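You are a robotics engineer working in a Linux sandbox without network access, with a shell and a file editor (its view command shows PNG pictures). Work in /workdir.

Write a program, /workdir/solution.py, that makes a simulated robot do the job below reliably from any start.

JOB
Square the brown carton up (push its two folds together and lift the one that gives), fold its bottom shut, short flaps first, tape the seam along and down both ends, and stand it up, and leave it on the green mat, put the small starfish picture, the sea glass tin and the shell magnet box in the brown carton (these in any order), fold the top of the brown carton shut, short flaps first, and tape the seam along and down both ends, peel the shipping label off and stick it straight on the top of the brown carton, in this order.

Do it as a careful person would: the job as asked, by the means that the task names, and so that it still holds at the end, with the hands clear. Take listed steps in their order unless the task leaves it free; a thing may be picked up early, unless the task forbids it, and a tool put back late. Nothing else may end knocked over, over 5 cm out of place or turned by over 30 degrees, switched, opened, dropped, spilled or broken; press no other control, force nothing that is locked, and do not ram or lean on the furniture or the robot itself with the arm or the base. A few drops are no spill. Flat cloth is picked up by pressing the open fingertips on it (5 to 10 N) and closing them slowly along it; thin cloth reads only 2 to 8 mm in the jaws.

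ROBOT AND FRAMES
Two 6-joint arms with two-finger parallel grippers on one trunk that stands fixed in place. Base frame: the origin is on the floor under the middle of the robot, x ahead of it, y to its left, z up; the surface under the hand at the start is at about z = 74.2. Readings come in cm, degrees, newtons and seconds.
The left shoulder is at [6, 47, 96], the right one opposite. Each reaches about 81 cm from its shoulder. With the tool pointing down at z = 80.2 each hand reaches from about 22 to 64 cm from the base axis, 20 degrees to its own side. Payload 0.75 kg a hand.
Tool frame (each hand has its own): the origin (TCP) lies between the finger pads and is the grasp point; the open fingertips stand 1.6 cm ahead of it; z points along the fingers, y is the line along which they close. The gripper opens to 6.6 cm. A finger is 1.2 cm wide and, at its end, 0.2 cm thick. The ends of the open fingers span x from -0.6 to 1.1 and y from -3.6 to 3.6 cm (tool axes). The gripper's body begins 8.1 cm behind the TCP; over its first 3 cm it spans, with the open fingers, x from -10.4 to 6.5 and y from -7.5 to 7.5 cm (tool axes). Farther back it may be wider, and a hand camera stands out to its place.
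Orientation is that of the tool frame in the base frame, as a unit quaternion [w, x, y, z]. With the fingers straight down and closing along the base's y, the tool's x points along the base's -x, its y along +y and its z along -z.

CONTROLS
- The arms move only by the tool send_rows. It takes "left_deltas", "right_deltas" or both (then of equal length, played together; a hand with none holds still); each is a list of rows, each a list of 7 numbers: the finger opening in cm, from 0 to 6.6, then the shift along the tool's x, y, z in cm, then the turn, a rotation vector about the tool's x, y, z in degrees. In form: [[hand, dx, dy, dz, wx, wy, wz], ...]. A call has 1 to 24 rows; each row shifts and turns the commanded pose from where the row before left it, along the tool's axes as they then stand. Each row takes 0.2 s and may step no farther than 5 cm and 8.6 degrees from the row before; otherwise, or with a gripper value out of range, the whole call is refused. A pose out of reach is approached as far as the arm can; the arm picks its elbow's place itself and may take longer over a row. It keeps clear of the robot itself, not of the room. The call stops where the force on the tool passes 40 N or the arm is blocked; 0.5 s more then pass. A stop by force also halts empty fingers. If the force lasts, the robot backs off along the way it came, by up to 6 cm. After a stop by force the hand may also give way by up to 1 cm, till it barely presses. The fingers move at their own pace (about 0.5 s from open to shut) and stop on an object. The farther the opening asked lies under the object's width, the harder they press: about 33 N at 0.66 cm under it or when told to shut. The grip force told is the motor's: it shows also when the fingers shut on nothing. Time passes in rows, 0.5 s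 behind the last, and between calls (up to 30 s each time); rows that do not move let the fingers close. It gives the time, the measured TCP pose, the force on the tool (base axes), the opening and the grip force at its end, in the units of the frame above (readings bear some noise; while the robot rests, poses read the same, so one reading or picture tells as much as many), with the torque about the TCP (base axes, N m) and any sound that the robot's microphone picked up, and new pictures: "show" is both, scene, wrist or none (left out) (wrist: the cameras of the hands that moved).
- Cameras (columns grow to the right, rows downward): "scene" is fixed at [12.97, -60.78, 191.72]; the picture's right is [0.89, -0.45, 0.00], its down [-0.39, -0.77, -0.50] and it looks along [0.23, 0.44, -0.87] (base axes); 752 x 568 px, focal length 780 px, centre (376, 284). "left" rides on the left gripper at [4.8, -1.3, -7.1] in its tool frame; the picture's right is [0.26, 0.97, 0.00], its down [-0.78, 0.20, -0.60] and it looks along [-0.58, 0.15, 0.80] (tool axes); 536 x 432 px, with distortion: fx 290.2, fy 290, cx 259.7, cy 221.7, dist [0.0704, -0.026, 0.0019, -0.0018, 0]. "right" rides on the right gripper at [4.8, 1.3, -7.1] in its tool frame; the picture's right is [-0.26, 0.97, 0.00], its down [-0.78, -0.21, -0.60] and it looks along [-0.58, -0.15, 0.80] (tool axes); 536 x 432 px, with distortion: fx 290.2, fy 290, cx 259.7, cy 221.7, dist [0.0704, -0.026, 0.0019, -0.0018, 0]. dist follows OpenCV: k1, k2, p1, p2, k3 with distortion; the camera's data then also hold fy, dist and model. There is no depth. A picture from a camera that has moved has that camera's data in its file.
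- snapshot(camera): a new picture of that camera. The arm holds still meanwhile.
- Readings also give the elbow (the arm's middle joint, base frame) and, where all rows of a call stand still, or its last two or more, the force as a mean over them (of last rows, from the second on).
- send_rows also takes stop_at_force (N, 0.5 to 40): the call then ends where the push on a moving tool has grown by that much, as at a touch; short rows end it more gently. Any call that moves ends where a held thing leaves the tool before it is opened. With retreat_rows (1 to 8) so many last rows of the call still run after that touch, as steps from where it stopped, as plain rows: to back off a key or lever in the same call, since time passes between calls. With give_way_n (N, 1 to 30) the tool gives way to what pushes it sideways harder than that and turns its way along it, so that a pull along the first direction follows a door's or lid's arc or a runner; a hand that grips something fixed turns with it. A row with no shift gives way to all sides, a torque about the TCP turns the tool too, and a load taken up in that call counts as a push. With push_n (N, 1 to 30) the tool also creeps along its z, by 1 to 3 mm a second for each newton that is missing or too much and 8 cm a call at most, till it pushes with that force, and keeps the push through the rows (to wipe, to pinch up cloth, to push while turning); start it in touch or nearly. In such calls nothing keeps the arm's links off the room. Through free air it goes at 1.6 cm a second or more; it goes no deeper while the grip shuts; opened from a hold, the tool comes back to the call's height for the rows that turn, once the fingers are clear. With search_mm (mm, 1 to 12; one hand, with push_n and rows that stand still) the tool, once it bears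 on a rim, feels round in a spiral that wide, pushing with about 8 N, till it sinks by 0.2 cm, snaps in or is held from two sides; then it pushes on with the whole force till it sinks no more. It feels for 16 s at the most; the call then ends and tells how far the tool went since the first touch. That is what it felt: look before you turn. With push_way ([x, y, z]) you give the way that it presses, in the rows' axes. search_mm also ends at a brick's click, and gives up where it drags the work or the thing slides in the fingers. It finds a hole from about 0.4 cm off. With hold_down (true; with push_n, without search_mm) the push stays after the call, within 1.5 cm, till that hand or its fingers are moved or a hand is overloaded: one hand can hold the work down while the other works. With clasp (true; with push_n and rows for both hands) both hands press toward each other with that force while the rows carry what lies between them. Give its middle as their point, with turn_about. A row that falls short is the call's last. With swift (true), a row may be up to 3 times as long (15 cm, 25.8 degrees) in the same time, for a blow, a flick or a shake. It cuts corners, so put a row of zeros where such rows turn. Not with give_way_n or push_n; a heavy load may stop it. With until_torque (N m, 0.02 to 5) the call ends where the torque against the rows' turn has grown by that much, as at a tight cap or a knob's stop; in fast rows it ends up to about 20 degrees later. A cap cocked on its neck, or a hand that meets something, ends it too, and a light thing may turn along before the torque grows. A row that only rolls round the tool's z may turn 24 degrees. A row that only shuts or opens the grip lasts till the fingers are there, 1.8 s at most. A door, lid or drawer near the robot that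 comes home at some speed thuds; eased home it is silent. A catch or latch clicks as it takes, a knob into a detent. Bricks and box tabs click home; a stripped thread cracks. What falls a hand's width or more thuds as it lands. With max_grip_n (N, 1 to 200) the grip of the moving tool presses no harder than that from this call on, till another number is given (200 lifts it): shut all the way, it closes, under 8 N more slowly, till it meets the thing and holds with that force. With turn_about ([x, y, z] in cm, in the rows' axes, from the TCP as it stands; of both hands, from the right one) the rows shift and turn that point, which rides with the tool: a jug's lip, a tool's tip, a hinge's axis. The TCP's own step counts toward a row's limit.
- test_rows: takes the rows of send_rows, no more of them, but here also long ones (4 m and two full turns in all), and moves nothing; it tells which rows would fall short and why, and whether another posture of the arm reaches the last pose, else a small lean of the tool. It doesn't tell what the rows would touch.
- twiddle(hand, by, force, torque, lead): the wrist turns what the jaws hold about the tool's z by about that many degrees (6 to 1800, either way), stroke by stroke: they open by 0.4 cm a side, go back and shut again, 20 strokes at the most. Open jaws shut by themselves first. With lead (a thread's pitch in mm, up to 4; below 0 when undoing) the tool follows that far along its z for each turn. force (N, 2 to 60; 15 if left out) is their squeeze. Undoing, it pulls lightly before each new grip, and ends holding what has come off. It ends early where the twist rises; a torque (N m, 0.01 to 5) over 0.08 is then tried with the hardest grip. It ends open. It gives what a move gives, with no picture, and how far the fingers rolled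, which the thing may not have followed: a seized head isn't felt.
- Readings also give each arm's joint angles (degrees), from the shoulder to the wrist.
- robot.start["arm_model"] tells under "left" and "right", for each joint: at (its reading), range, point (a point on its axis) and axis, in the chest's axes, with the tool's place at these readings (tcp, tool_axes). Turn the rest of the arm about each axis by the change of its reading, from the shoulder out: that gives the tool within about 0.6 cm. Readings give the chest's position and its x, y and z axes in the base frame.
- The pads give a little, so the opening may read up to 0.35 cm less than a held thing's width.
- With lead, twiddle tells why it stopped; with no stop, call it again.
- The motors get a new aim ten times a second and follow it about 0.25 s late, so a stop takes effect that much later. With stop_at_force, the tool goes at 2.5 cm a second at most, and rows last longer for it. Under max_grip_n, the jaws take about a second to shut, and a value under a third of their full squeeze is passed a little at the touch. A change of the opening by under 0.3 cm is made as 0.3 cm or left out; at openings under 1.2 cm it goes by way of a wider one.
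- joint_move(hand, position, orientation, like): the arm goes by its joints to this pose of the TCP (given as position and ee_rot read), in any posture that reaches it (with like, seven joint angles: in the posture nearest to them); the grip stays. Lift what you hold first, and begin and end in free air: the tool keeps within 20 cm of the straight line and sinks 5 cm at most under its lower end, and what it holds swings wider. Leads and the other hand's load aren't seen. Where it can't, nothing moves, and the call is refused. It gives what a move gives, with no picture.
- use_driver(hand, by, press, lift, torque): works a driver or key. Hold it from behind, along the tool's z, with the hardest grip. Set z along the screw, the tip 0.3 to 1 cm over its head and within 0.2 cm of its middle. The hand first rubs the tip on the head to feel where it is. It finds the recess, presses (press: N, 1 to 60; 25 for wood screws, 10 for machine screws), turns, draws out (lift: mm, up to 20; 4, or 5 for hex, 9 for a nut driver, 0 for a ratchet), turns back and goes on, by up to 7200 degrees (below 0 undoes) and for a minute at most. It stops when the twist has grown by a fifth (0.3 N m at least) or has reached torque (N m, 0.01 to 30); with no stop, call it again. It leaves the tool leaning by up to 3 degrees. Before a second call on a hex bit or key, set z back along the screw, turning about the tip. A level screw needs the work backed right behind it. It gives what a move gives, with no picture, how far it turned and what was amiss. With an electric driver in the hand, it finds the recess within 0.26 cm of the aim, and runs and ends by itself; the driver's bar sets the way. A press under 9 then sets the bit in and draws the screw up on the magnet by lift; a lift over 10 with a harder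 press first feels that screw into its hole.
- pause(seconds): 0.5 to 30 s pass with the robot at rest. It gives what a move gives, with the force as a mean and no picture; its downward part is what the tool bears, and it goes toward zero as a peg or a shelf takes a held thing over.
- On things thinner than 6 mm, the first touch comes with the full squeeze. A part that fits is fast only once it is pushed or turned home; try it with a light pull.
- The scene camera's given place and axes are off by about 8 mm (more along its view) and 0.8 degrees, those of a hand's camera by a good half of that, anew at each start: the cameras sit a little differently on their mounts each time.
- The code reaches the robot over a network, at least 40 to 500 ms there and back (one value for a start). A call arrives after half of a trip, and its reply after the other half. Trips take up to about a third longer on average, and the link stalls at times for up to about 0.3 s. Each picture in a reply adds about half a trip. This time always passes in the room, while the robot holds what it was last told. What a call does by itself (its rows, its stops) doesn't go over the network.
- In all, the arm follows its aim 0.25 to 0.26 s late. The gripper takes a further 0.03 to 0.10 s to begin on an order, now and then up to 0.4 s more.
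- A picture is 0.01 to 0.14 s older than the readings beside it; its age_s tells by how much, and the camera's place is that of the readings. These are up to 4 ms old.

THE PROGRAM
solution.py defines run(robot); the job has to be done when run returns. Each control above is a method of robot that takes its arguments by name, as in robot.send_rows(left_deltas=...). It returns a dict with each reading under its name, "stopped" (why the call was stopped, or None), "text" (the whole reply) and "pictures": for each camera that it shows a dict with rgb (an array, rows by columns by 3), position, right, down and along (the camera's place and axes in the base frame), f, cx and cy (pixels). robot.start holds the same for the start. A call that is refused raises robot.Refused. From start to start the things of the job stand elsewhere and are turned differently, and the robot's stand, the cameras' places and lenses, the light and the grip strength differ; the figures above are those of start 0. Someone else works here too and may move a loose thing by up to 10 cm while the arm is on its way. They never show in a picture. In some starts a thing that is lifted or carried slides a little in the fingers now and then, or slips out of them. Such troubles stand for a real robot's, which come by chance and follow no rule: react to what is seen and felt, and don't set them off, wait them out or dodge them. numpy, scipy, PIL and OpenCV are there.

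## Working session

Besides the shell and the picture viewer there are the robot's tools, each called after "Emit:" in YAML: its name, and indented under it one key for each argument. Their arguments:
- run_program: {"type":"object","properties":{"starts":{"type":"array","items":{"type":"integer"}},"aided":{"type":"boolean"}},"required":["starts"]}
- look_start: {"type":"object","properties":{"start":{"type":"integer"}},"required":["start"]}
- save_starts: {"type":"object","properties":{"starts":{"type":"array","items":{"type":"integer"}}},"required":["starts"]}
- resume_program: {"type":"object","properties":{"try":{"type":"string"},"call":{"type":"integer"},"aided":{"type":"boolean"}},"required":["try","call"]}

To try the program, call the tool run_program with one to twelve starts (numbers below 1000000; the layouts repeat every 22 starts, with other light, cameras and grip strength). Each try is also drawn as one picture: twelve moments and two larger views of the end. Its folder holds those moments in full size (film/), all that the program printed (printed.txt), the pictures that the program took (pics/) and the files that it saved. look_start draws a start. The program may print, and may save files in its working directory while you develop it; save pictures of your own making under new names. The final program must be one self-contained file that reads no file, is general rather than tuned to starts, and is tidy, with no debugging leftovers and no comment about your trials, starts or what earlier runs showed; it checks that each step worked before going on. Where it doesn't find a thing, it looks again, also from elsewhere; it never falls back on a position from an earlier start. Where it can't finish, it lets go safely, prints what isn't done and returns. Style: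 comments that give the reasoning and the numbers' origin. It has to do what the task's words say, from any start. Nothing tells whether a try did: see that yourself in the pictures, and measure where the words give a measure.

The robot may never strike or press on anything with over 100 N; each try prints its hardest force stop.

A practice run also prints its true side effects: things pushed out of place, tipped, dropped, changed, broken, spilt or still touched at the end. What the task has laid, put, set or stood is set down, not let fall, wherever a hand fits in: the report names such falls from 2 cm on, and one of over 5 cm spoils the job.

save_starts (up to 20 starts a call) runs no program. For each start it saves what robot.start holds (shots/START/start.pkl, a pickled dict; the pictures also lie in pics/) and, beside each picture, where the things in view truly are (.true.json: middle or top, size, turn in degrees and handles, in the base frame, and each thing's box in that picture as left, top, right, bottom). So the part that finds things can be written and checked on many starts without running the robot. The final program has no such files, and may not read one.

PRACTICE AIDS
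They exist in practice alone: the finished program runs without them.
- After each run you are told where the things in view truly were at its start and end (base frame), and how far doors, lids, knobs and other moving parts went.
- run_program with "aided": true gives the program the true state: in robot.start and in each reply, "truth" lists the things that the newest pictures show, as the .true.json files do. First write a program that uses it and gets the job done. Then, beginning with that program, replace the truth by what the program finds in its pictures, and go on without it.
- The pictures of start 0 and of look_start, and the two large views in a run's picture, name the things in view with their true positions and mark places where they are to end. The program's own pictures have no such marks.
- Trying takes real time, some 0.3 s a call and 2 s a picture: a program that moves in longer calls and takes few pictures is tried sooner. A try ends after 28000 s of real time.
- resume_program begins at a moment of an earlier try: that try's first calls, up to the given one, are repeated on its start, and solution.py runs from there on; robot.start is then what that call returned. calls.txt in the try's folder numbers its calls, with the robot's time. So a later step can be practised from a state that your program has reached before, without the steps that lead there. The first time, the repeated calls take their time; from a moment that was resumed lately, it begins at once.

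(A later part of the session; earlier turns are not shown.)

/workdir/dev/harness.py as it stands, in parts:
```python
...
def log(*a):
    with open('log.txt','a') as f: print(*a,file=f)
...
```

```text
truly, parts that move: brown carton back bottom flap turns from 90 (shut) to 0 (open) degrees: 0 at the start, -6.4 to 90.3 on the way, 90.3 at the end; brown carton right bottom flap turns from 90 (shut) to 0 (open) degrees: -0 at the start, -1 to 144.9 on the way, 90.1 at the end; brown carton front bottom flap turns from 90 (shut) to 0 (open) degrees: 0 at the start, -3.6 to 90.3 on the way, 90.3 at the end; brown carton left bottom flap turns from 90 (shut) to 0 (open) degrees: 0 at the start, -0.7 to 139.5 on the way, 90 at the end; brown carton back wall turns from 90 (shut) to 0 (open) degrees: 178 at the start, 53.9 to 178 on the way, 91.2 at the end; brown carton right wall turns from 90 (shut) to 0 (open) degrees: 2 at the start, 2 to 99.9 on the way, 88.8 at the end; brown carton left wall turns from 90 (shut) to 0 (open) degrees: 2 at the start, 2 to 126.1 on the way, 88.8 at the end; brown carton back top flap turns from 90 (shut) to 0 (open) degrees: 0 at the start, -2.2 to 2.4 on the way, -2.2 at the end

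start 4: the program ran to its end; ended at 1012 s after 471 calls; force stops 0; side effects: order magnets is still touched; picture: runs/075_start4/film.png
truly, at the start (base frame, cm): green mat top [42.8, -1.5, 74.2], turned -90.0 degrees; small starfish picture middle [35.3, 29.3, 75.6], turned 162.0 degrees; brown carton inside top [43.7, 7.1, 82.0], turned -98.0 degrees; shell magnet box middle [38.1, 39.6, 75.6], turned -152.0 degrees; shipping label middle [51.8, 29.3, 81.5], turned -79.0 degrees; brown carton back bottom flap middle [37.1, -7.1, 75.3], turned to 0.0 degrees (shut 90.0, open 0.0); brown carton front bottom flap middle [39.3, 7.7, 74.4], turned to 0.0 degrees (shut 90.0, open 0.0); brown carton left bottom flap middle [40.2, 11.2, 75.0], turned to 0.0 degrees (shut 90.0, open 0.0); brown carton right bottom flap middle [37.0, -10.6, 74.6], turned to -0.0 degrees (shut 90.0, open 0.0); brown carton back wall middle [45.7, -8.4, 75.3], turned to 178.0 degrees (shut 90.0, open 0.0); brown carton left wall middle [48.4, 9.9, 75.0], turned to 2.0 degrees (shut 90.0, open 0.0); brown carton right wall middle [45.2, -11.9, 74.6], turned to 2.0 degrees (shut 90.0, open 0.0); brown carton back top flap middle [54.2, -9.6, 75.3], turned to 0.0 degrees (shut 90.0, open 0.0); brown carton front top flap middle [56.4, 5.2, 74.4], turned to 0.0 degrees (shut 90.0, open 0.0); brown carton left top flap middle [56.6, 8.7, 75.0], turned to 0.0 degrees (shut 90.0, open 0.0); brown carton right top flap middle [53.3, -13.0, 74.6], turned to -0.0 degrees (shut 90.0, open 0.0)
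truly, at the end (base frame, cm): brown carton middle [45.5, 2.0, 79.2], turned -86.0 degrees; green mat top [42.8, -1.5, 74.2], turned -90.0 degrees; small starfish picture middle [38.5, -5.3, 76.5], turned 6.0 degrees; brown carton inside top [37.8, 1.5, 75.0], turned -86.0 degrees; sea glass tin middle [27.9, 41.2, 75.8], turned -70.0 degrees; shell magnet box middle [38.4, 1.9, 96.4], turned -176.0 degrees; shipping label middle [51.8, 29.3, 81.5], turned -79.0 degrees; brown carton left top flap middle [37.0, 12.5, 87.4], turned to 0.0 degrees (shut 90.0, open 0.0); brown carton right top flap middle [38.7, -9.8, 87.4], turned to 0.2 degrees (shut 90.0, open 0.0); brown carton front top flap middle [49.0, 2.3, 85.5], turned to -66.2 degrees (shut 90.0, open 0.0); brown carton back top flap middle [26.7, 0.4, 85.6], turned to -65.3 degrees (shut 90.0, open 0.0); brown carton back wall middle [30.2, 0.6, 79.2], turned to 91.2 degrees (shut 90.0, open 0.0); brown carton left wall middle [37.0, 12.5, 79.2], turned to 88.8 degrees (shut 90.0, open 0.0); brown carton right wall middle [38.6, -9.8, 79.2], turned to 88.8 degrees (shut 90.0, open 0.0); brown carton front bottom flap middle [41.7, 1.7, 74.4], turned to 90.1 degrees (shut 90.0, open 0.0); brown carton back bottom flap middle [34.0, 0.9, 74.4], turned to 90.0 degrees (shut 90.0, open 0.0)
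truly, parts that move: brown carton back bottom flap turns from 90 (shut) to 0 (open) degrees: 0 at the start, -7.7 to 90.3 on the way, 90 at the end; brown carton front bottom flap turns from 90 (shut) to 0 (open) degrees: 0 at the start, -2.1 to 90.3 on the way, 90.1 at the end; brown carton left bottom flap turns from 90 (shut) to 0 (open) degrees: 0 at the start, -0.8 to 144.2 on the way, 89.8 at the end; brown carton right bottom flap turns from 90 (shut) to 0 (open) degrees: -0 at the start, -1.2 to 144.6 on the way, 89.8 at the end; brown carton back wall turns from 90 (shut) to 0 (open) degrees: 178 at the start, 54.9 to 178 on the way, 91.2 at the end; brown carton left wall turns from 90 (shut) to 0 (open) degrees: 2 at the start, 2 to 125.1 on the way, 88.8 at the end; brown carton right wall turns from 90 (shut) to 0 (open) degrees: 2 at the start, 2 to 125.1 on the way, 88.8 at the end; brown carton back top flap turns from 90 (shut) to 0 (open) degrees: 0 at the start, -110 to 3.9 on the way, -65.3 at the end

start 5: the program ran to its end; ended at 1394 s after 697 calls; force stops 0; side effects: none; picture: runs/075_start5/film.png
truly, at the start (base frame, cm): brown carton middle [43.2, -4.0, 74.4], turned -95.0 degrees; green mat top [42.8, -1.5, 74.2], turned -90.0 degrees; small starfish picture middle [40.9, 28.7, 75.6], turned 2.0 degrees; brown carton inside top [39.1, -3.6, 82.0], turned -95.0 degrees; sea glass tin middle [27.8, 43.6, 75.8], turned -18.0 degrees; shell magnet box middle [45.3, 38.6, 75.6], turned -61.0 degrees; shipping label middle [58.1, 28.3, 81.5], turned -101.0 degrees; brown carton left bottom flap middle [35.4, 0.3, 75.0], turned to 0.0 degrees (shut 90.0, open 0.0); brown carton front bottom flap middle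 [34.7, -3.1, 74.4], turned to 0.0 degrees (shut 90.0, open 0.0); brown carton back bottom flap middle [33.2, -18.1, 75.3], turned to 0.0 degrees (shut 90.0, open 0.0); brown carton left wall middle [43.6, -0.5, 75.0], turned to 2.0 degrees (shut 90.0, open 0.0); label feeder middle [60.6, 27.8, 77.7], turned -101.0 degrees; brown carton back wall middle [41.8, -18.9, 75.3], turned to 178.0 degrees (shut 90.0, open 0.0); brown carton left top flap middle [51.8, -1.2, 75.0], turned to 0.0 degrees (shut 90.0, open 0.0); brown carton front top flap middle [51.8, -4.8, 74.4], turned to 0.0 degrees (shut 90.0, open 0.0); brown carton back top flap middle [50.4, -19.7, 75.3], turned to 0.0 degrees (shut 90.0, open 0.0)
truly, at the end (base frame, cm): brown carton middle [48.0, 2.8, 79.2], turned -58.0 degrees; shipping label middle [41.8, -1.1, 84.2], turned -150.0 degrees
truly, parts that move: brown carton left bottom flap turns from 90 (shut) to 0 (open) degrees: 0 at the start, -0.5 to 145.3 on the way, 89.7 at the end; brown carton front bottom flap turns from 90 (shut) to 0 (open) degrees: 0 at the start, -2.8 to 90.3 on the way, 90 at the end; brown carton back bottom flap turns from 90 (shut) to 0 (open) degrees: 0 at the start, -8.3 to 90.3 on the way, 90 at the end; brown carton left wall turns from 90 (shut) to 0 (open) degrees: 2 at the start, 2 to 127.2 on the way, 89 at the end; brown carton back wall turns from 90 (shut) to 0 (open) degrees: 178 at the start, 52.8 to 178 on the way, 91 at the end; brown carton left top flap turns from 90 (shut) to 0 (open) degrees: 0 at the start, -0.8 to 135.6 on the way, 90 at the end; brown carton front top flap turns from 90 (shut) to 0 (open) degrees: 0 at the start, -112.6 to 90.3 on the way, 90.3 at the end; brown carton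 back top flap turns from 90 (shut) to 0 (open) degrees: 0 at the start, -111 to 90.3 on the way, 90.2 at the end

start 6: the program ran to its end; ended at 572 s after 278 calls; force stops 0; side effects: order carton back bottom is still touched; order carton front bottom is still touched; order gun is still touched; picture: runs/075_start6/film.png
truly, at the start (base frame, cm): brown carton middle [38.2, -3.2, 74.4], turned -108.0 degrees; green mat top [42.8, -1.5, 74.2], turned -90.0 degrees; small starfish picture middle [34.2, 30.6, 75.6], turned -16.0 degrees; brown carton inside top [34.2, -1.9, 82.0], turned -108.0 degrees; sea glass tin middle [32.0, 41.7, 75.8], turned 108.0 degrees; shell magnet box middle [52.8, 41.6, 75.6], turned -60.0 degrees; shipping label middle [60.0, 28.3, 81.5], turned -117.0 degrees; brown carton left wall middle [39.3, 0.1, 75.0], turned to 2.0 degrees (shut 90.0, open 0.0); brown carton left bottom flap middle [31.5, 2.7, 75.0], turned to 0.0 degrees (shut 90.0, open 0.0); brown carton front bottom flap middle [30.0, -0.5, 74.4], turned to 0.0 degrees (shut 90.0, open 0.0); brown carton left top flap middle [47.1, -2.5, 75.0], turned to 0.0 degrees (shut 90.0, open 0.0); brown carton front top flap middle [46.4, -5.9, 74.4], turned to 0.0 degrees (shut 90.0, open 0.0); brown carton back wall middle [33.4, -17.4, 75.3], turned to 178.0 degrees (shut 90.0, open 0.0); brown carton back bottom flap middle [25.2, -14.7, 75.3], turned to 0.0 degrees (shut 90.0, open 0.0); brown carton back top flap middle [41.6, -20.2, 75.3], turned to 0.0 degrees (shut 90.0, open 0.0); label feeder middle [62.4, 27.1, 77.7], turned -117.0 degrees
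truly, at the end (base frame, cm): brown carton middle [34.9, -13.0, 86.6], turned -44.0 degrees; small starfish picture middle [34.2, 30.6, 75.6], turned -16.0 degrees; brown carton inside top [40.2, -7.5, 90.8], turned -44.0 degrees; sea glass tin middle [32.0, 41.7, 75.8], turned 108.0 degrees; shell magnet box middle [52.8, 41.6, 75.6], turned -60.0 degrees; shipping label middle [60.0, 28.3, 81.5], turned -117.0 degrees; brown carton left bottom flap middle [35.0, -2.3, 91.0], turned to 90.0 degrees (shut 90.0, open 0.0); blue tape gun middle [58.8, -22.1, 87.9], turned -172.0 degrees; brown carton left wall middle [32.2, 0.3, 86.6], turned to 89.9 degrees (shut 90.0, open 0.0); brown carton back bottom flap middle [42.9, -4.7, 91.4], turned to 90.3 degrees (shut 90.0, open 0.0); brown carton front bottom flap middle [37.6, -10.2, 91.4], turned to 90.3 degrees (shut 90.0, open 0.0); brown carton back wall middle [45.6, -2.0, 86.6], turned to 90.1 degrees (shut 90.0, open 0.0); brown carton left top flap middle [32.2, 0.3, 78.3], turned to 0.0 degrees (shut 90.0, open 0.0); brown carton right bottom flap middle [45.5, -12.6, 91.0], turned to 90.0 degrees (shut 90.0, open 0.0); brown carton back top flap middle [45.7, -1.8, 78.0], turned to -2.5 degrees (shut 90.0, open 0.0); brown carton front top flap middle [35.1, -12.8, 78.0], turned to 3.7 degrees (shut 90.0, open 0.0)
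truly, parts that move: brown carton left wall turns from 90 (shut) to 0 (open) degrees: 2 at the start, 2 to 125.7 on the way, 89.9 at the end; brown carton left bottom flap turns from 90 (shut) to 0 (open) degrees: 0 at the start, -0.6 to 146.3 on the way, 90 at the end; brown carton front bottom flap turns from 90 (shut) to 0 (open) degrees: 0 at the start, -3.5 to 90.3 on the way, 90.3 at the end; brown carton left top flap turns from 90 (shut) to 0 (open) degrees: 0 at the start, 0 to 0 on the way, 0 at the end; brown carton front top flap turns from 90 (shut) to 0 (open) degrees: 0 at the start, -0.2 to 3.7 on the way, 3.7 at the end; brown carton back wall turns from 90 (shut) to 0 (open) degrees: 178 at the start, 54.3 to 178 on the way, 90.1 at the end; brown carton back bottom flap turns from 90 (shut) to 0 (open) degrees: 0 at the start, -5.9 to 90.3 on the way, 90.3 at the end; brown carton back top flap turns from 90 (shut) to 0 (open) degrees: 0 at the start, -2.5 to 1.1 on the way, -2.5 at the end

start 7: the program ran to its end; ended at 668 s after 299 calls; force stops 0; side effects: order gun is still touched; picture: runs/075_start7/film.png
truly, at the start (base frame, cm): brown carton middle [47.6, -3.5, 74.4], turned -98.0 degrees; green mat top [47.8, -6.5, 74.2], turned -90.0 degrees; small starfish picture middle [34.0, 24.7, 75.6], turned -88.0 degrees; brown carton inside top [43.4, -2.9, 82.0], turned -98.0 degrees; sea glass tin middle [33.1, 36.7, 75.8], turned 51.0 degrees; shell magnet box middle [43.6, 24.9, 75.6], turned -105.0 degrees; shipping label middle [67.3, 18.4, 81.5], turned -74.0 degrees; brown carton left bottom flap middle [39.9, 1.1, 75.0], turned to 0.0 degrees (shut 90.0, open 0.0); brown carton back bottom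 flap middle [37.0, -17.1, 75.3], turned to 0.0 degrees (shut 90.0, open 0.0); brown carton front bottom flap middle [39.0, -2.3, 74.4], turned to 0.0 degrees (shut 90.0, open 0.0); brown carton right bottom flap middle [36.9, -20.7, 74.6], turned to -0.0 degrees (shut 90.0, open 0.0); brown carton left wall middle [48.1, 0.0, 75.0], turned to 2.0 degrees (shut 90.0, open 0.0); brown carton back wall middle [45.5, -18.3, 75.3], turned to 178.0 degrees (shut 90.0, open 0.0); brown carton right wall middle [45.0, -21.8, 74.6], turned to 2.0 degrees (shut 90.0, open 0.0); brown carton left top flap middle [56.2, -1.1, 75.0], turned to 0.0 degrees (shut 90.0, open 0.0); label feeder middle [69.8, 19.1, 77.7], turned -74.0 degrees
truly, at the end (base frame, cm): brown carton middle [36.6, -10.7, 86.6], turned -47.0 degrees; small starfish picture middle [34.0, 24.7, 75.6], turned -88.0 degrees; brown carton inside top [42.2, -5.5, 90.8], turned -47.0 degrees; sea glass tin middle [33.1, 36.7, 75.8], turned 51.0 degrees; shell magnet box middle [43.6, 24.9, 75.6], turned -105.0 degrees; shipping label middle [67.3, 18.4, 81.5], turned -74.0 degrees; blue tape gun middle [35.8, 0.9, 110.2], turned 166.0 degrees; brown carton back bottom flap middle [45.4, -3.3, 91.4], turned to 90.3 degrees (shut 90.0, open 0.0); brown carton left bottom flap middle [37.2, -0.4, 91.0], turned to 90.0 degrees (shut 90.0, open 0.0); brown carton back wall middle [48.2, -0.7, 86.6], turned to 92.4 degrees (shut 90.0, open 0.0); brown carton left wall middle [34.7, 2.4, 86.6], turned to 87.6 degrees (shut 90.0, open 0.0); brown carton front bottom flap middle [39.4, -8.1, 91.4], turned to 90.1 degrees (shut 90.0, open 0.0); brown carton right bottom flap middle [47.6, -11.0, 91.0], turned to 90.0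 degrees (shut 90.0, open 0.0); brown carton back top flap middle [48.1, -0.7, 78.0], turned to 1.5 degrees (shut 90.0, open 0.0); brown carton left top flap middle [34.7, 2.4, 78.4], turned to 0.0 degrees (shut 90.0, open 0.0); brown carton right wall middle [50.1, -13.8, 86.6], turned to 87.6 degrees (shut 90.0, open 0.0)
truly, parts that move: brown carton left bottom flap turns from 90 (shut) to 0 (open) degrees: 0 at the start, 0 to 144.7 on the way, 90 at the end; brown carton back bottom flap turns from 90 (shut) to 0 (open) degrees: 0 at the start, -8 to 90.4 on the way, 90.3 at the end; brown carton front bottom flap turns from 90 (shut) to 0 (open) degrees: 0 at the start, -5 to 90.3 on the way, 90.1 at the end; brown carton right bottom flap turns from 90 (shut) to 0 (open) degrees: -0 at the start, -0.9 to 144.6 on the way, 90 at the end; brown carton left wall turns from 90 (shut) to 0 (open) degrees: 2 at the start, 2 to 125 on the way, 87.6 at the end; brown carton back wall turns from 90 (shut) to 0 (open) degrees: 178 at the start, 55 to 178 on the way, 92.4 at the end; brown carton right wall turns from 90 (shut) to 0 (open) degrees: 2 at the start, 2 to 125 on the way, 87.6 at the end; brown carton left top flap turns from 90 (shut) to 0 (open) degrees: 0 at the start, 0 to 0 on the way, 0 at the end

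start 8: the program ran to its end; ended at 1176 s after 567 calls; force stops 0; side effects: none; picture: runs/075_start8/film.png
truly, at the start (base frame, cm): green mat top [42.8, -1.5, 74.2], turned -90.0 degrees; small starfish picture middle [38.7, 35.8, 75.6], turned 94.0 degrees; brown carton inside top [39.3, -1.5, 82.0], turned -115.0 degrees; sea glass tin middle [28.2, 27.5, 75.8], turned 57.0 degrees; shell magnet box middle [54.1, 34.1, 75.6], turned 95.0 degrees; shipping label middle [66.0, 25.1, 81.5], turned -74.0 degrees; brown carton back bottom flap middle [28.8, -13.1, 75.3], turned to 0.0 degrees (shut 90.0, open 0.0); brown carton front bottom flap middle [35.3, 0.4, 74.4], turned to 0.0 degrees (shut 90.0, open 0.0); brown carton left bottom flap middle [37.1, 3.4, 75.0], turned to 0.0 degrees (shut 90.0, open 0.0); brown carton right bottom flap middle [27.7, -16.5, 74.6], turned to -0.0 degrees (shut 90.0, open 0.0); brown carton back wall middle [36.6, -16.8, 75.3], turned to 178.0 degrees (shut 90.0, open 0.0); brown carton left wall middle [44.6, -0.1, 75.0], turned to 2.0 degrees (shut 90.0, open 0.0); brown carton right wall middle [35.1, -20.0, 74.6], turned to 2.0 degrees (shut 90.0, open 0.0); brown carton back top flap middle [44.4, -20.6, 75.3], turned to 0.0 degrees (shut 90.0, open 0.0); brown carton front top flap middle [50.8, -7.0, 74.4], turned to 0.0 degrees (shut 90.0, open 0.0); brown carton left top flap middle [52.0, -3.7, 75.0], turned to 0.0 degrees (shut 90.0, open 0.0)
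truly, at the end (base frame, cm): brown carton middle [45.3, 3.3, 79.2], turned -87.0 degrees; green mat top [42.8, -1.5, 74.2], turned -90.0 degrees; small starfish picture middle [37.9, -4.0, 76.5], turned -176.0 degrees; brown carton inside top [37.6, 3.0, 75.0], turned -87.0 degrees; sea glass tin middle [37.7, 3.1, 76.3], turned 54.0 degrees; shell magnet box middle [37.4, 9.9, 76.5], turned -175.0 degrees; shipping label middle [66.0, 25.1, 81.5], turned -74.0 degrees; brown carton left top flap middle [37.4, 10.1, 84.1], turned to 82.2 degrees (shut 90.0, open 0.0); brown carton right top flap middle [37.8, -4.7, 84.1], turned to 82.8 degrees (shut 90.0, open 0.0); brown carton back top flap middle [26.6, 1.8, 85.8], turned to -62.7 degrees (shut 90.0, open 0.0); brown carton front top flap middle [48.7, 3.5, 85.6], turned to -65.5 degrees (shut 90.0, open 0.0); brown carton left wall middle [37.0, 13.8, 79.2], turned to 87.5 degrees (shut 90.0, open 0.0); brown carton right wall middle [38.1, -8.5, 79.2], turned to 87.5 degrees (shut 90.0, open 0.0); brown carton back wall middle [29.9, 2.0, 79.2], turned to 92.5 degrees (shut 90.0, open 0.0); brown carton left bottom flap middle [37.4, 10.0, 74.7], turned to 89.7 degrees (shut 90.0, open 0.0); brown carton right bottom flap middle [37.8, -4.7, 74.7], turned to 89.7 degrees (shut 90.0, open 0.0)
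truly, parts that move: brown carton back bottom flap turns from 90 (shut) to 0 (open) degrees: 0 at the start, -7.5 to 90.3 on the way, 90 at the end; brown carton front bottom flap turns from 90 (shut) to 0 (open) degrees: 0 at the start, -3.2 to 90.3 on the way, 90 at the end; brown carton left bottom flap turns from 90 (shut) to 0 (open) degrees: 0 at the start, -0.1 to 144.6 on the way, 89.7 at the end; brown carton right bottom flap turns from 90 (shut) to 0 (open) degrees: -0 at the start, -0.9 to 142.2 on the way, 89.7 at the end; brown carton back wall turns from 90 (shut) to 0 (open) degrees: 178 at the start, 53.5 to 178 on the way, 92.5 at the end; brown carton left wall turns from 90 (shut) to 0 (open) degrees: 2 at the start, 2 to 126.5 on the way, 87.5 at the end; brown carton right wall turns from 90 (shut) to 0 (open) degrees: 2 at the start, 2 to 97.5 on the way, 87.5 at the end; brown carton back top flap turns from 90 (shut) to 0 (open) degrees: 0 at the start, -108.2 to 3.6 on the way, -62.7 at the end

start 9: the program ran to its end; ended at 710 s after 280 calls; force stops 1, the hardest at 40 N; side effects: order carton left bottom is still touched; order carton back bottom is still touched; order carton front bottom is still touched; picture: runs/075_start9/film.png
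truly, at the start (base frame, cm): brown carton middle [39.0, 5.4, 74.4], turned -100.0 degrees; green mat top [37.8, -1.5, 74.2], turned -90.0 degrees; small starfish picture middle [23.9, 28.3, 75.6], turned 3.0 degrees; brown carton inside top [34.9, 6.1, 82.0], turned -100.0 degrees; sea glass tin middle [33.1, 40.5, 75.8], turned 101.0 degrees; shell magnet box middle [52.8, 42.5, 75.6], turned 115.0 degrees; shipping label middle [48.2, 29.4, 81.5], turned -91.0 degrees; brown carton front bottom flap middle [30.5, 6.9, 74.4], turned to 0.0 degrees (shut 90.0, open 0.0); brown carton back bottom flap middle [27.9, -7.9, 75.3], turned to 0.0 degrees (shut 90.0, open 0.0); brown carton left bottom flap middle [31.5, 10.3, 75.0], turned to 0.0 degrees (shut 90.0, open 0.0); brown carton back wall middle [36.4, -9.4, 75.3], turned to 178.0 degrees (shut 90.0, open 0.0); brown carton left wall middle [39.6, 8.9, 75.0], turned to 2.0 degrees (shut 90.0, open 0.0); brown carton right bottom flap middle [27.7, -11.4, 74.6], turned to -0.0 degrees (shut 90.0, open 0.0); label feeder middle [50.8, 29.3, 77.7], turned -91.0 degrees; brown carton right wall middle [35.8, -12.8, 74.6], turned to 2.0 degrees (shut 90.0, open 0.0); brown carton front top flap middle [47.5, 3.9, 74.4], turned to 0.0 degrees (shut 90.0, open 0.0)
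truly, at the end (base frame, cm): brown carton middle [32.8, -13.4, 86.3], turned -49.0 degrees; small starfish picture middle [23.9, 28.3, 75.6], turned 3.0 degrees; sea glass tin middle [33.1, 40.5, 75.8], turned 101.0 degrees; shell magnet box middle [52.8, 42.5, 75.6], turned 115.0 degrees; shipping label middle [48.2, 29.4, 81.5], turned -91.0 degrees; brown carton left bottom flap middle [32.8, -1.6, 88.2], turned to 135.5 degrees (shut 90.0, open 0.0); brown carton right bottom flap middle [43.1, -13.8, 90.5], turned to 95.2 degrees (shut 90.0, open 0.0); brown carton back bottom flap middle [44.0, -2.6, 95.2], turned to -4.2 degrees (shut 90.0, open 0.0); brown carton right wall middle [45.8, -16.4, 86.5], turned to 92.4 degrees (shut 90.0, open 0.0); brown carton back wall middle [43.9, -2.7, 86.6], turned to 87.6 degrees (shut 90.0, open 0.0); brown carton front bottom flap middle [34.3, -12.1, 94.3], turned to 33.6 degrees (shut 90.0, open 0.0); brown carton left top flap middle [31.1, 0.5, 78.2], turned to 0.0 degrees (shut 90.0, open 0.0); brown carton front top flap middle [33.7, -12.6, 77.8], turned to 15.8 degrees (shut 90.0, open 0.0); brown carton right top flap middle [45.9, -16.4, 78.2], turned to -0.0 degrees (shut 90.0, open 0.0); brown carton back top flap middle [44.2, -2.5, 78.0], turned to -2.7 degrees (shut 90.0, open 0.0); carton leaflet middle [72.5, -17.3, 87.3], turned -87.0 degrees
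truly, parts that move: brown carton front bottom flap turns from 90 (shut) to 0 (open) degrees: 0 at the start, -3.6 to 33.9 on the way, 33.6 at the end; brown carton back bottom flap turns from 90 (shut) to 0 (open) degrees: 0 at the start, -6.9 to 16.8 on the way, -4.2 at the end; brown carton left bottom flap turns from 90 (shut) to 0 (open) degrees: 0 at the start, 0 to 142.8 on the way, 135.5 at the end; brown carton back wall turns from 90 (shut) to 0 (open) degrees: 178 at the start, 52.3 to 178 on the way, 87.6 at the end; brown carton left wall turns from 90 (shut) to 0 (open) degrees: 2 at the start, 2 to 127.7 on the way, 92.4 at the end; brown carton right bottom flap turns from 90 (shut) to 0 (open) degrees: -0 at the start, -0 to 145.1 on the way, 95.2 at the end; brown carton right wall turns from 90 (shut) to 0 (open) degrees: 2 at the start, 2 to 127.7 on the way, 92.4 at the end; brown carton front top flap turns from 90 (shut) to 0 (open) degrees: 0 at the start, 0 to 15.9 on the way, 15.8 at the end

start 10: the program ran to its end; ended at 1077 s after 524 calls; force stops 0; side effects: order tin is still touched; picture: runs/075_start10/film.png
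truly, at the start (base frame, cm): brown carton middle [47.2, -1.3, 74.4], turned -96.0 degrees; green mat top [47.8, -6.5, 74.2], turned -90.0 degrees; small starfish picture middle [47.0, 25.7, 75.6], turned -17.0 degrees; brown carton inside top [43.0, -0.9, 82.0], turned -96.0 degrees; sea glass tin middle [65.1, 40.3, 75.8], turned 73.0 degrees; shell magnet box middle [38.4, 36.3, 75.6], turned 125.0 degrees; shipping label middle [60.0, 26.4, 81.5], turned -97.0 degrees; brown carton back bottom flap middle [37.0, -15.3, 75.3], turned to 0.0 degrees (shut 90.0, open 0.0); brown carton front bottom flap middle [38.6, -0.4, 74.4], turned to 0.0 degrees (shut 90.0, open 0.0); brown carton left bottom flap middle [39.4, 3.1, 75.0], turned to 0.0 degrees (shut 90.0, open 0.0); label feeder middle [62.6, 26.0, 77.7], turned -97.0 degrees; brown carton back wall middle [45.6, -16.2, 75.3], turned to 178.0 degrees (shut 90.0, open 0.0); brown carton left wall middle [47.6, 2.2, 75.0], turned to 2.0 degrees (shut 90.0, open 0.0); brown carton back top flap middle [54.2, -17.2, 75.3], turned to 0.0 degrees (shut 90.0, open 0.0); brown carton front top flap middle [55.8, -2.3, 74.4], turned to 0.0 degrees (shut 90.0, open 0.0); brown carton left top flap middle [55.8, 1.3, 75.0], turned to 0.0 degrees (shut 90.0, open 0.0)
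truly, at the end (base frame, cm): brown carton middle [49.6, 1.9, 79.2], turned -86.0 degrees; green mat top [47.8, -6.5, 74.2], turned -90.0 degrees; small starfish picture middle [42.4, -5.8, 76.5], turned -178.0 degrees; sea glass tin middle [41.9, 1.2, 96.5], turned 157.0 degrees; shipping label middle [60.0, 26.4, 81.5], turned -97.0 degrees; brown carton left top flap middle [41.1, 12.4, 87.4], turned to 0.0 degrees (shut 90.0, open 0.0); brown carton right top flap middle [42.6, -9.9, 87.4], turned to 0.0 degrees (shut 90.0, open 0.0); brown carton front top flap middle [53.0, 2.1, 85.6], turned to -65.8 degrees (shut 90.0, open 0.0); brown carton back top flap middle [30.8, 0.4, 85.7], turned to -63.7 degrees (shut 90.0, open 0.0); brown carton left wall middle [41.1, 12.4, 79.2], turned to 89.2 degrees (shut 90.0, open 0.0); brown carton right wall middle [42.6, -9.9, 79.2], turned to 89.2 degrees (shut 90.0, open 0.0); brown carton front bottom flap middle [45.7, 1.6, 74.4], turned to 90.1 degrees (shut 90.0, open 0.0); brown carton back bottom flap middle [38.0, 0.9, 74.4], turned to 90.0 degrees (shut 90.0, open 0.0); brown carton right bottom flap middle [42.3, -6.1, 74.7], turned to 89.8 degrees (shut 90.0, open 0.0); label feeder middle [62.6, 26.0, 77.7], turned -97.0 degrees; carton leaflet middle [79.4, -10.4, 87.3], turned -93.0 degrees
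truly, parts that move: brown carton back bottom flap turns from 90 (shut) to 0 (open) degrees: 0 at the start, -7.4 to 90.3 on the way, 90 at the end; brown carton front bottom flap turns from 90 (shut) to 0 (open) degrees: 0 at the start, -3.7 to 90.3 on the way, 90.1 at the end; brown carton left bottom flap turns from 90 (shut) to 0 (open) degrees: 0 at the start, -0.2 to 145.5 on the way, 89.8 at the end; brown carton back wall turns from 90 (shut) to 0 (open) degrees: 178 at the start, 53.7 to 178 on the way, 90.8 at the end; brown carton left wall turns from 90 (shut) to 0 (open) degrees: 2 at the start, 2 to 126.3 on the way, 89.2 at the end; brown carton back top flap turns from 90 (shut) to 0 (open) degrees: 0 at the start, -108.3 to 2.5 on the way, -63.7 at the end; brown carton front top flap turns from 90 (shut) to 0 (open) degrees: 0 at the start, -110.5 to 6.8 on the way, -65.8 at the end; brown carton left top flap turns from 90 (shut) to 0 (open) degrees: 0 at the start, 0 to 0 on the way, 0 at the end

start 11: the program ran to its end; ended at 646 s after 321 calls; force stops 0; side effects: order gun is still touched; picture: runs/075_start11/film.png
truly, at the start (base frame, cm): brown carton middle [46.2, -2.1, 74.4], turned -84.0 degrees; green mat top [47.8, -6.5, 74.2], turned -90.0 degrees; small starfish picture middle [49.4, 43.0, 75.6], turned -138.0 degrees; brown carton inside top [42.0, -2.6, 82.0], turned -84.0 degrees; sea glass tin middle [40.4, 26.8, 75.8], turned -147.0 degrees; shell magnet box middle [51.3, 27.5, 75.6], turned -33.0 degrees; shipping label middle [62.7, 25.6, 81.5], turned -68.0 degrees; brown carton left bottom flap middle [37.6, 0.5, 75.0], turned to 0.0 degrees (shut 90.0, open 0.0); brown carton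 front bottom flap middle [37.6, -3.0, 74.4], turned to 0.0 degrees (shut 90.0, open 0.0); brown carton back bottom flap middle [39.2, -17.9, 75.3], turned to 0.0 degrees (shut 90.0, open 0.0); brown carton left wall middle [45.8, 1.4, 75.0], turned to 2.0 degrees (shut 90.0, open 0.0); brown carton right bottom flap middle [40.0, -21.4, 74.6], turned to -0.0 degrees (shut 90.0, open 0.0); brown carton back wall middle [47.8, -17.0, 75.3], turned to 178.0 degrees (shut 90.0, open 0.0); brown carton right wall middle [48.2, -20.5, 74.6], turned to 2.0 degrees (shut 90.0, open 0.0); brown carton left top flap middle [54.0, 2.3, 75.0], turned to 0.0 degrees (shut 90.0, open 0.0); brown carton front top flap middle [54.7, -1.2, 74.4], turned to 0.0 degrees (shut 90.0, open 0.0)
truly, at the end (base frame, cm): brown carton middle [36.5, -11.6, 86.6], turned -45.0 degrees; brown carton inside top [41.9, -6.2, 90.8], turned -45.0 degrees; sea glass tin middle [40.4, 26.8, 75.8], turned -147.0 degrees; shell magnet box middle [51.3, 27.5, 75.6], turned -33.0 degrees; shipping label middle [62.7, 25.6, 81.5], turned -68.0 degrees; blue tape gun middle [42.9, -7.5, 109.6], turned 138.0 degrees; brown carton back bottom flap middle [45.1, -3.9, 91.4], turned to 90.3 degrees (shut 90.0, open 0.0); brown carton back wall middle [47.9, -1.3, 86.6], turned to 92.5 degrees (shut 90.0, open 0.0); brown carton front bottom flap middle [39.2, -8.9, 91.4], turned to 90.2 degrees (shut 90.0, open 0.0); brown carton left wall middle [34.3, 1.6, 86.6], turned to 87.5 degrees (shut 90.0, open 0.0); brown carton right bottom flap middle [47.4, -11.6, 91.0], turned to 90.0 degrees (shut 90.0, open 0.0); brown carton back top flap middle [47.8, -1.3, 78.0], turned to 1.2 degrees (shut 90.0, open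 0.0); brown carton right wall middle [50.0, -14.4, 86.6], turned to 87.5 degrees (shut 90.0, open 0.0); brown carton left top flap middle [34.3, 1.6, 78.4], turned to 0.0 degrees (shut 90.0, open 0.0); brown carton front top flap middle [36.5, -11.6, 78.0], turned to 0.2 degrees (shut 90.0, open 0.0); brown carton right top flap middle [50.0, -14.4, 78.4], turned to -0.0 degrees (shut 90.0, open 0.0)
truly, parts that move: brown carton left bottom flap turns from 90 (shut) to 0 (open) degrees: 0 at the start, -0.8 to 144.6 on the way, 90 at the end; brown carton front bottom flap turns from 90 (shut) to 0 (open) degrees: 0 at the start, -4.1 to 90.4 on the way, 90.2 at the end; brown carton back bottom flap turns from 90 (shut) to 0 (open) degrees: 0 at the start, -4.8 to 90.3 on the way, 90.3 at the end; brown carton left wall turns from 90 (shut) to 0 (open) degrees: 2 at the start, 2 to 128.1 on the way, 87.5 at the end; brown carton right bottom flap turns from 90 (shut) to 0 (open) degrees: -0 at the start, -1 to 144.8 on the way, 90 at the end; brown carton back wall turns from 90 (shut) to 0 (open) degrees: 178 at the start, 51.9 to 178 on the way, 92.5 at the end; brown carton right wall turns from 90 (shut) to 0 (open) degrees: 2 at the start, 2 to 128.1 on the way, 87.5 at the end; brown carton left top flap turns from 90 (shut) to 0 (open) degrees: 0 at the start, 0 to 0 on the way, 0 at the end

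start 12: the program ran to its end; ended at 532 s after 240 calls; force stops 0; side effects: none; picture: runs/075_start12/film.png
truly, at the start (base frame, cm): brown carton middle [49.2, -4.4, 74.4], turned -92.0 degrees; green mat top [47.8, -6.5, 74.2], turned -90.0 degrees; small starfish picture middle [50.7, 25.1, 75.6], turned -150.0 degrees; brown carton inside top [45.0, -4.3, 82.0], turned -92.0 degrees; sea glass tin middle [33.8, 22.3, 75.8], turned -131.0 degrees; shell magnet box middle [48.9, 42.4, 75.6], turned -93.0 degrees; shipping label middle [66.1, 23.4, 81.5], turned -88.0 degrees; brown carton left bottom flap middle [41.1, -0.6, 75.0], turned to 0.0 degrees (shut 90.0, open 0.0); brown carton front bottom flap middle [40.6, -4.1, 74.4], turned to 0.0 degrees (shut 90.0, open 0.0); brown carton back bottom flap middle [40.0, -19.1, 75.3], turned to 0.0 degrees (shut 90.0, open 0.0); brown carton left wall middle [49.3, -0.9, 75.0], turned to 2.0 degrees (shut 90.0, open 0.0); brown carton back wall middle [48.6, -19.4, 75.3], turned to 178.0 degrees (shut 90.0, open 0.0); brown carton left top flap middle [57.6, -1.2, 75.0], turned to 0.0 degrees (shut 90.0, open 0.0); brown carton front top flap middle [57.8, -4.7, 74.4], turned to 0.0 degrees (shut 90.0, open 0.0)
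truly, at the end (base frame, cm): brown carton middle [36.7, -12.7, 86.6], turned -44.0 degrees; small starfish picture middle [50.7, 25.1, 75.6], turned -150.0 degrees; sea glass tin middle [33.8, 22.3, 75.8], turned -131.0 degrees; shell magnet box middle [48.9, 42.4, 75.6], turned -93.0 degrees; shipping label middle [66.1, 23.4, 81.5], turned -88.0 degrees; brown carton back bottom flap middle [47.9, -2.0, 95.2], turned to -1.5 degrees (shut 90.0, open 0.0); brown carton front bottom flap middle [36.7, -12.7, 95.2], turned to -1.5 degrees (shut 90.0, open 0.0); brown carton back wall middle [47.8, -2.0, 86.6], turned to 92.6 degrees (shut 90.0, open 0.0); brown carton left bottom flap middle [36.9, -2.4, 90.9], turned to 91.3 degrees (shut 90.0, open 0.0); brown carton right bottom flap middle [47.7, -12.3, 91.1], turned to 89.1 degrees (shut 90.0, open 0.0); brown carton left wall middle [34.2, 0.4, 86.6], turned to 87.4 degrees (shut 90.0, open 0.0); brown carton front top flap middle [36.8, -12.6, 78.0], turned to 1.0 degrees (shut 90.0, open 0.0); brown carton back top flap middle [47.8, -2.1, 78.0], turned to 1.0 degrees (shut 90.0, open 0.0); brown carton left top flap middle [34.2, 0.4, 78.4], turned to 0.0 degrees (shut 90.0, open 0.0); blue tape gun middle [45.9, -39.4, 76.9], turned 8.0 degrees; carton leaflet middle [78.8, -13.7, 87.3], turned -100.0 degrees
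truly, parts that move: brown carton left bottom flap turns from 90 (shut) to 0 (open) degrees: 0 at the start, -0.4 to 142.3 on the way, 91.3 at the end; brown carton front bottom flap turns from 90 (shut) to 0 (open) degrees: 0 at the start, -4.1 to 0.2 on the way, -1.5 at the end; brown carton back bottom flap turns from 90 (shut) to 0 (open) degrees: 0 at the start, -5.8 to 0 on the way, -1.5 at the end; brown carton left wall turns from 90 (shut) to 0 (open) degrees: 2 at the start, 2 to 124.9 on the way, 87.4 at the end; brown carton back wall turns from 90 (shut) to 0 (open) degrees: 178 at the start, 55.1 to 178 on the way, 92.6 at the end; brown carton left top flap turns from 90 (shut) to 0 (open) degrees: 0 at the start, 0 to 0 on the way, 0 at the end; brown carton front top flap turns from 90 (shut) to 0 (open) degrees: 0 at the start, 0 to 1.1 on the way, 1 at the end; brown carton back top flap turns from 90 (shut) to 0 (open) degrees: 0 at the start, 0 to 1.4 on the way, 1 at the end
```

```bash
cd /workdir; cat > dev/sum.sh <<'E'
#!/bin/bash
# one or two lines per start of a batch
cd /workdir/runs; for r in $(ls -d $1_* | sort -t t -k3 -n); do echo "## ${r#*start} $(grep -h '^==' $r/log.txt | tail -1 | cut -c4-) | $(grep -h 'STOP\|thud\|raised' $r/log.txt | sed 's/STOP stopped in row//; s/; the commanded.*//; s/!! heard://; s/the held thing left the tool/LEFT/; s/ hand)//' | cut -c1-60 | tr '\n' ';' | cut -c1-300)"; grep -q 'File "' $r/log.txt && { grep 'File "' $r/log.txt | sed 's/.*, in //' | tr '\n' ' '; grep -v '^$' $r/log.txt | tail -1 | cut -c1-200; }; done
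E
chmod +x dev/sum.sh; dev/sum.sh 075
```

```text
## 0 load call 431 t 884 | 
put_in go <run_path>.Trouble: the path is out of the left arm's range
## 1 tape call 236 t 533 | 
go play <run_path>.Shortfall: a pose was out of reach
## 3 tape call 273 t 604 | 
tape_up tape_seam <run_path>.Trouble: the tape does not stick
## 4 load call 418 t 921 | 
put_in go <run_path>.Trouble: the path is out of the left arm's range
## 5 end call 697 t 1394 | 
## 6 tape call 240 t 514 | 
tape_up tape_seam <run_path>.Trouble: the tape does not stick
## 7 tape call 231 t 532 | 
tape_seam go <run_path>.Trouble: the path is out of the right arm's range
## 8 fold2 call 547 t 1123 | 
g travel <run_path>.Trouble: the path is out of the left arm's range
## 9 fold call 232 t 583 | 280  2 (right: the force on the tool passed its limit at 40 ;
settle play <run_path>.Trouble: the arm was stopped: stopped in row 2 (right hand): the force on the tool passed its limit at 40 N (the readings are from after the stop); the commanded pose is now the measured on
## 10 load call 445 t 939 | 
put_in go <run_path>.Trouble: the path is out of the left arm's range
## 11 tape call 250 t 511 | 
go play <run_path>.Shortfall: a pose was out of reach
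## 12 fold call 211 t 456 | 
reach_for_carton go <run_path>.Trouble: the path is out of the right arm's range
```

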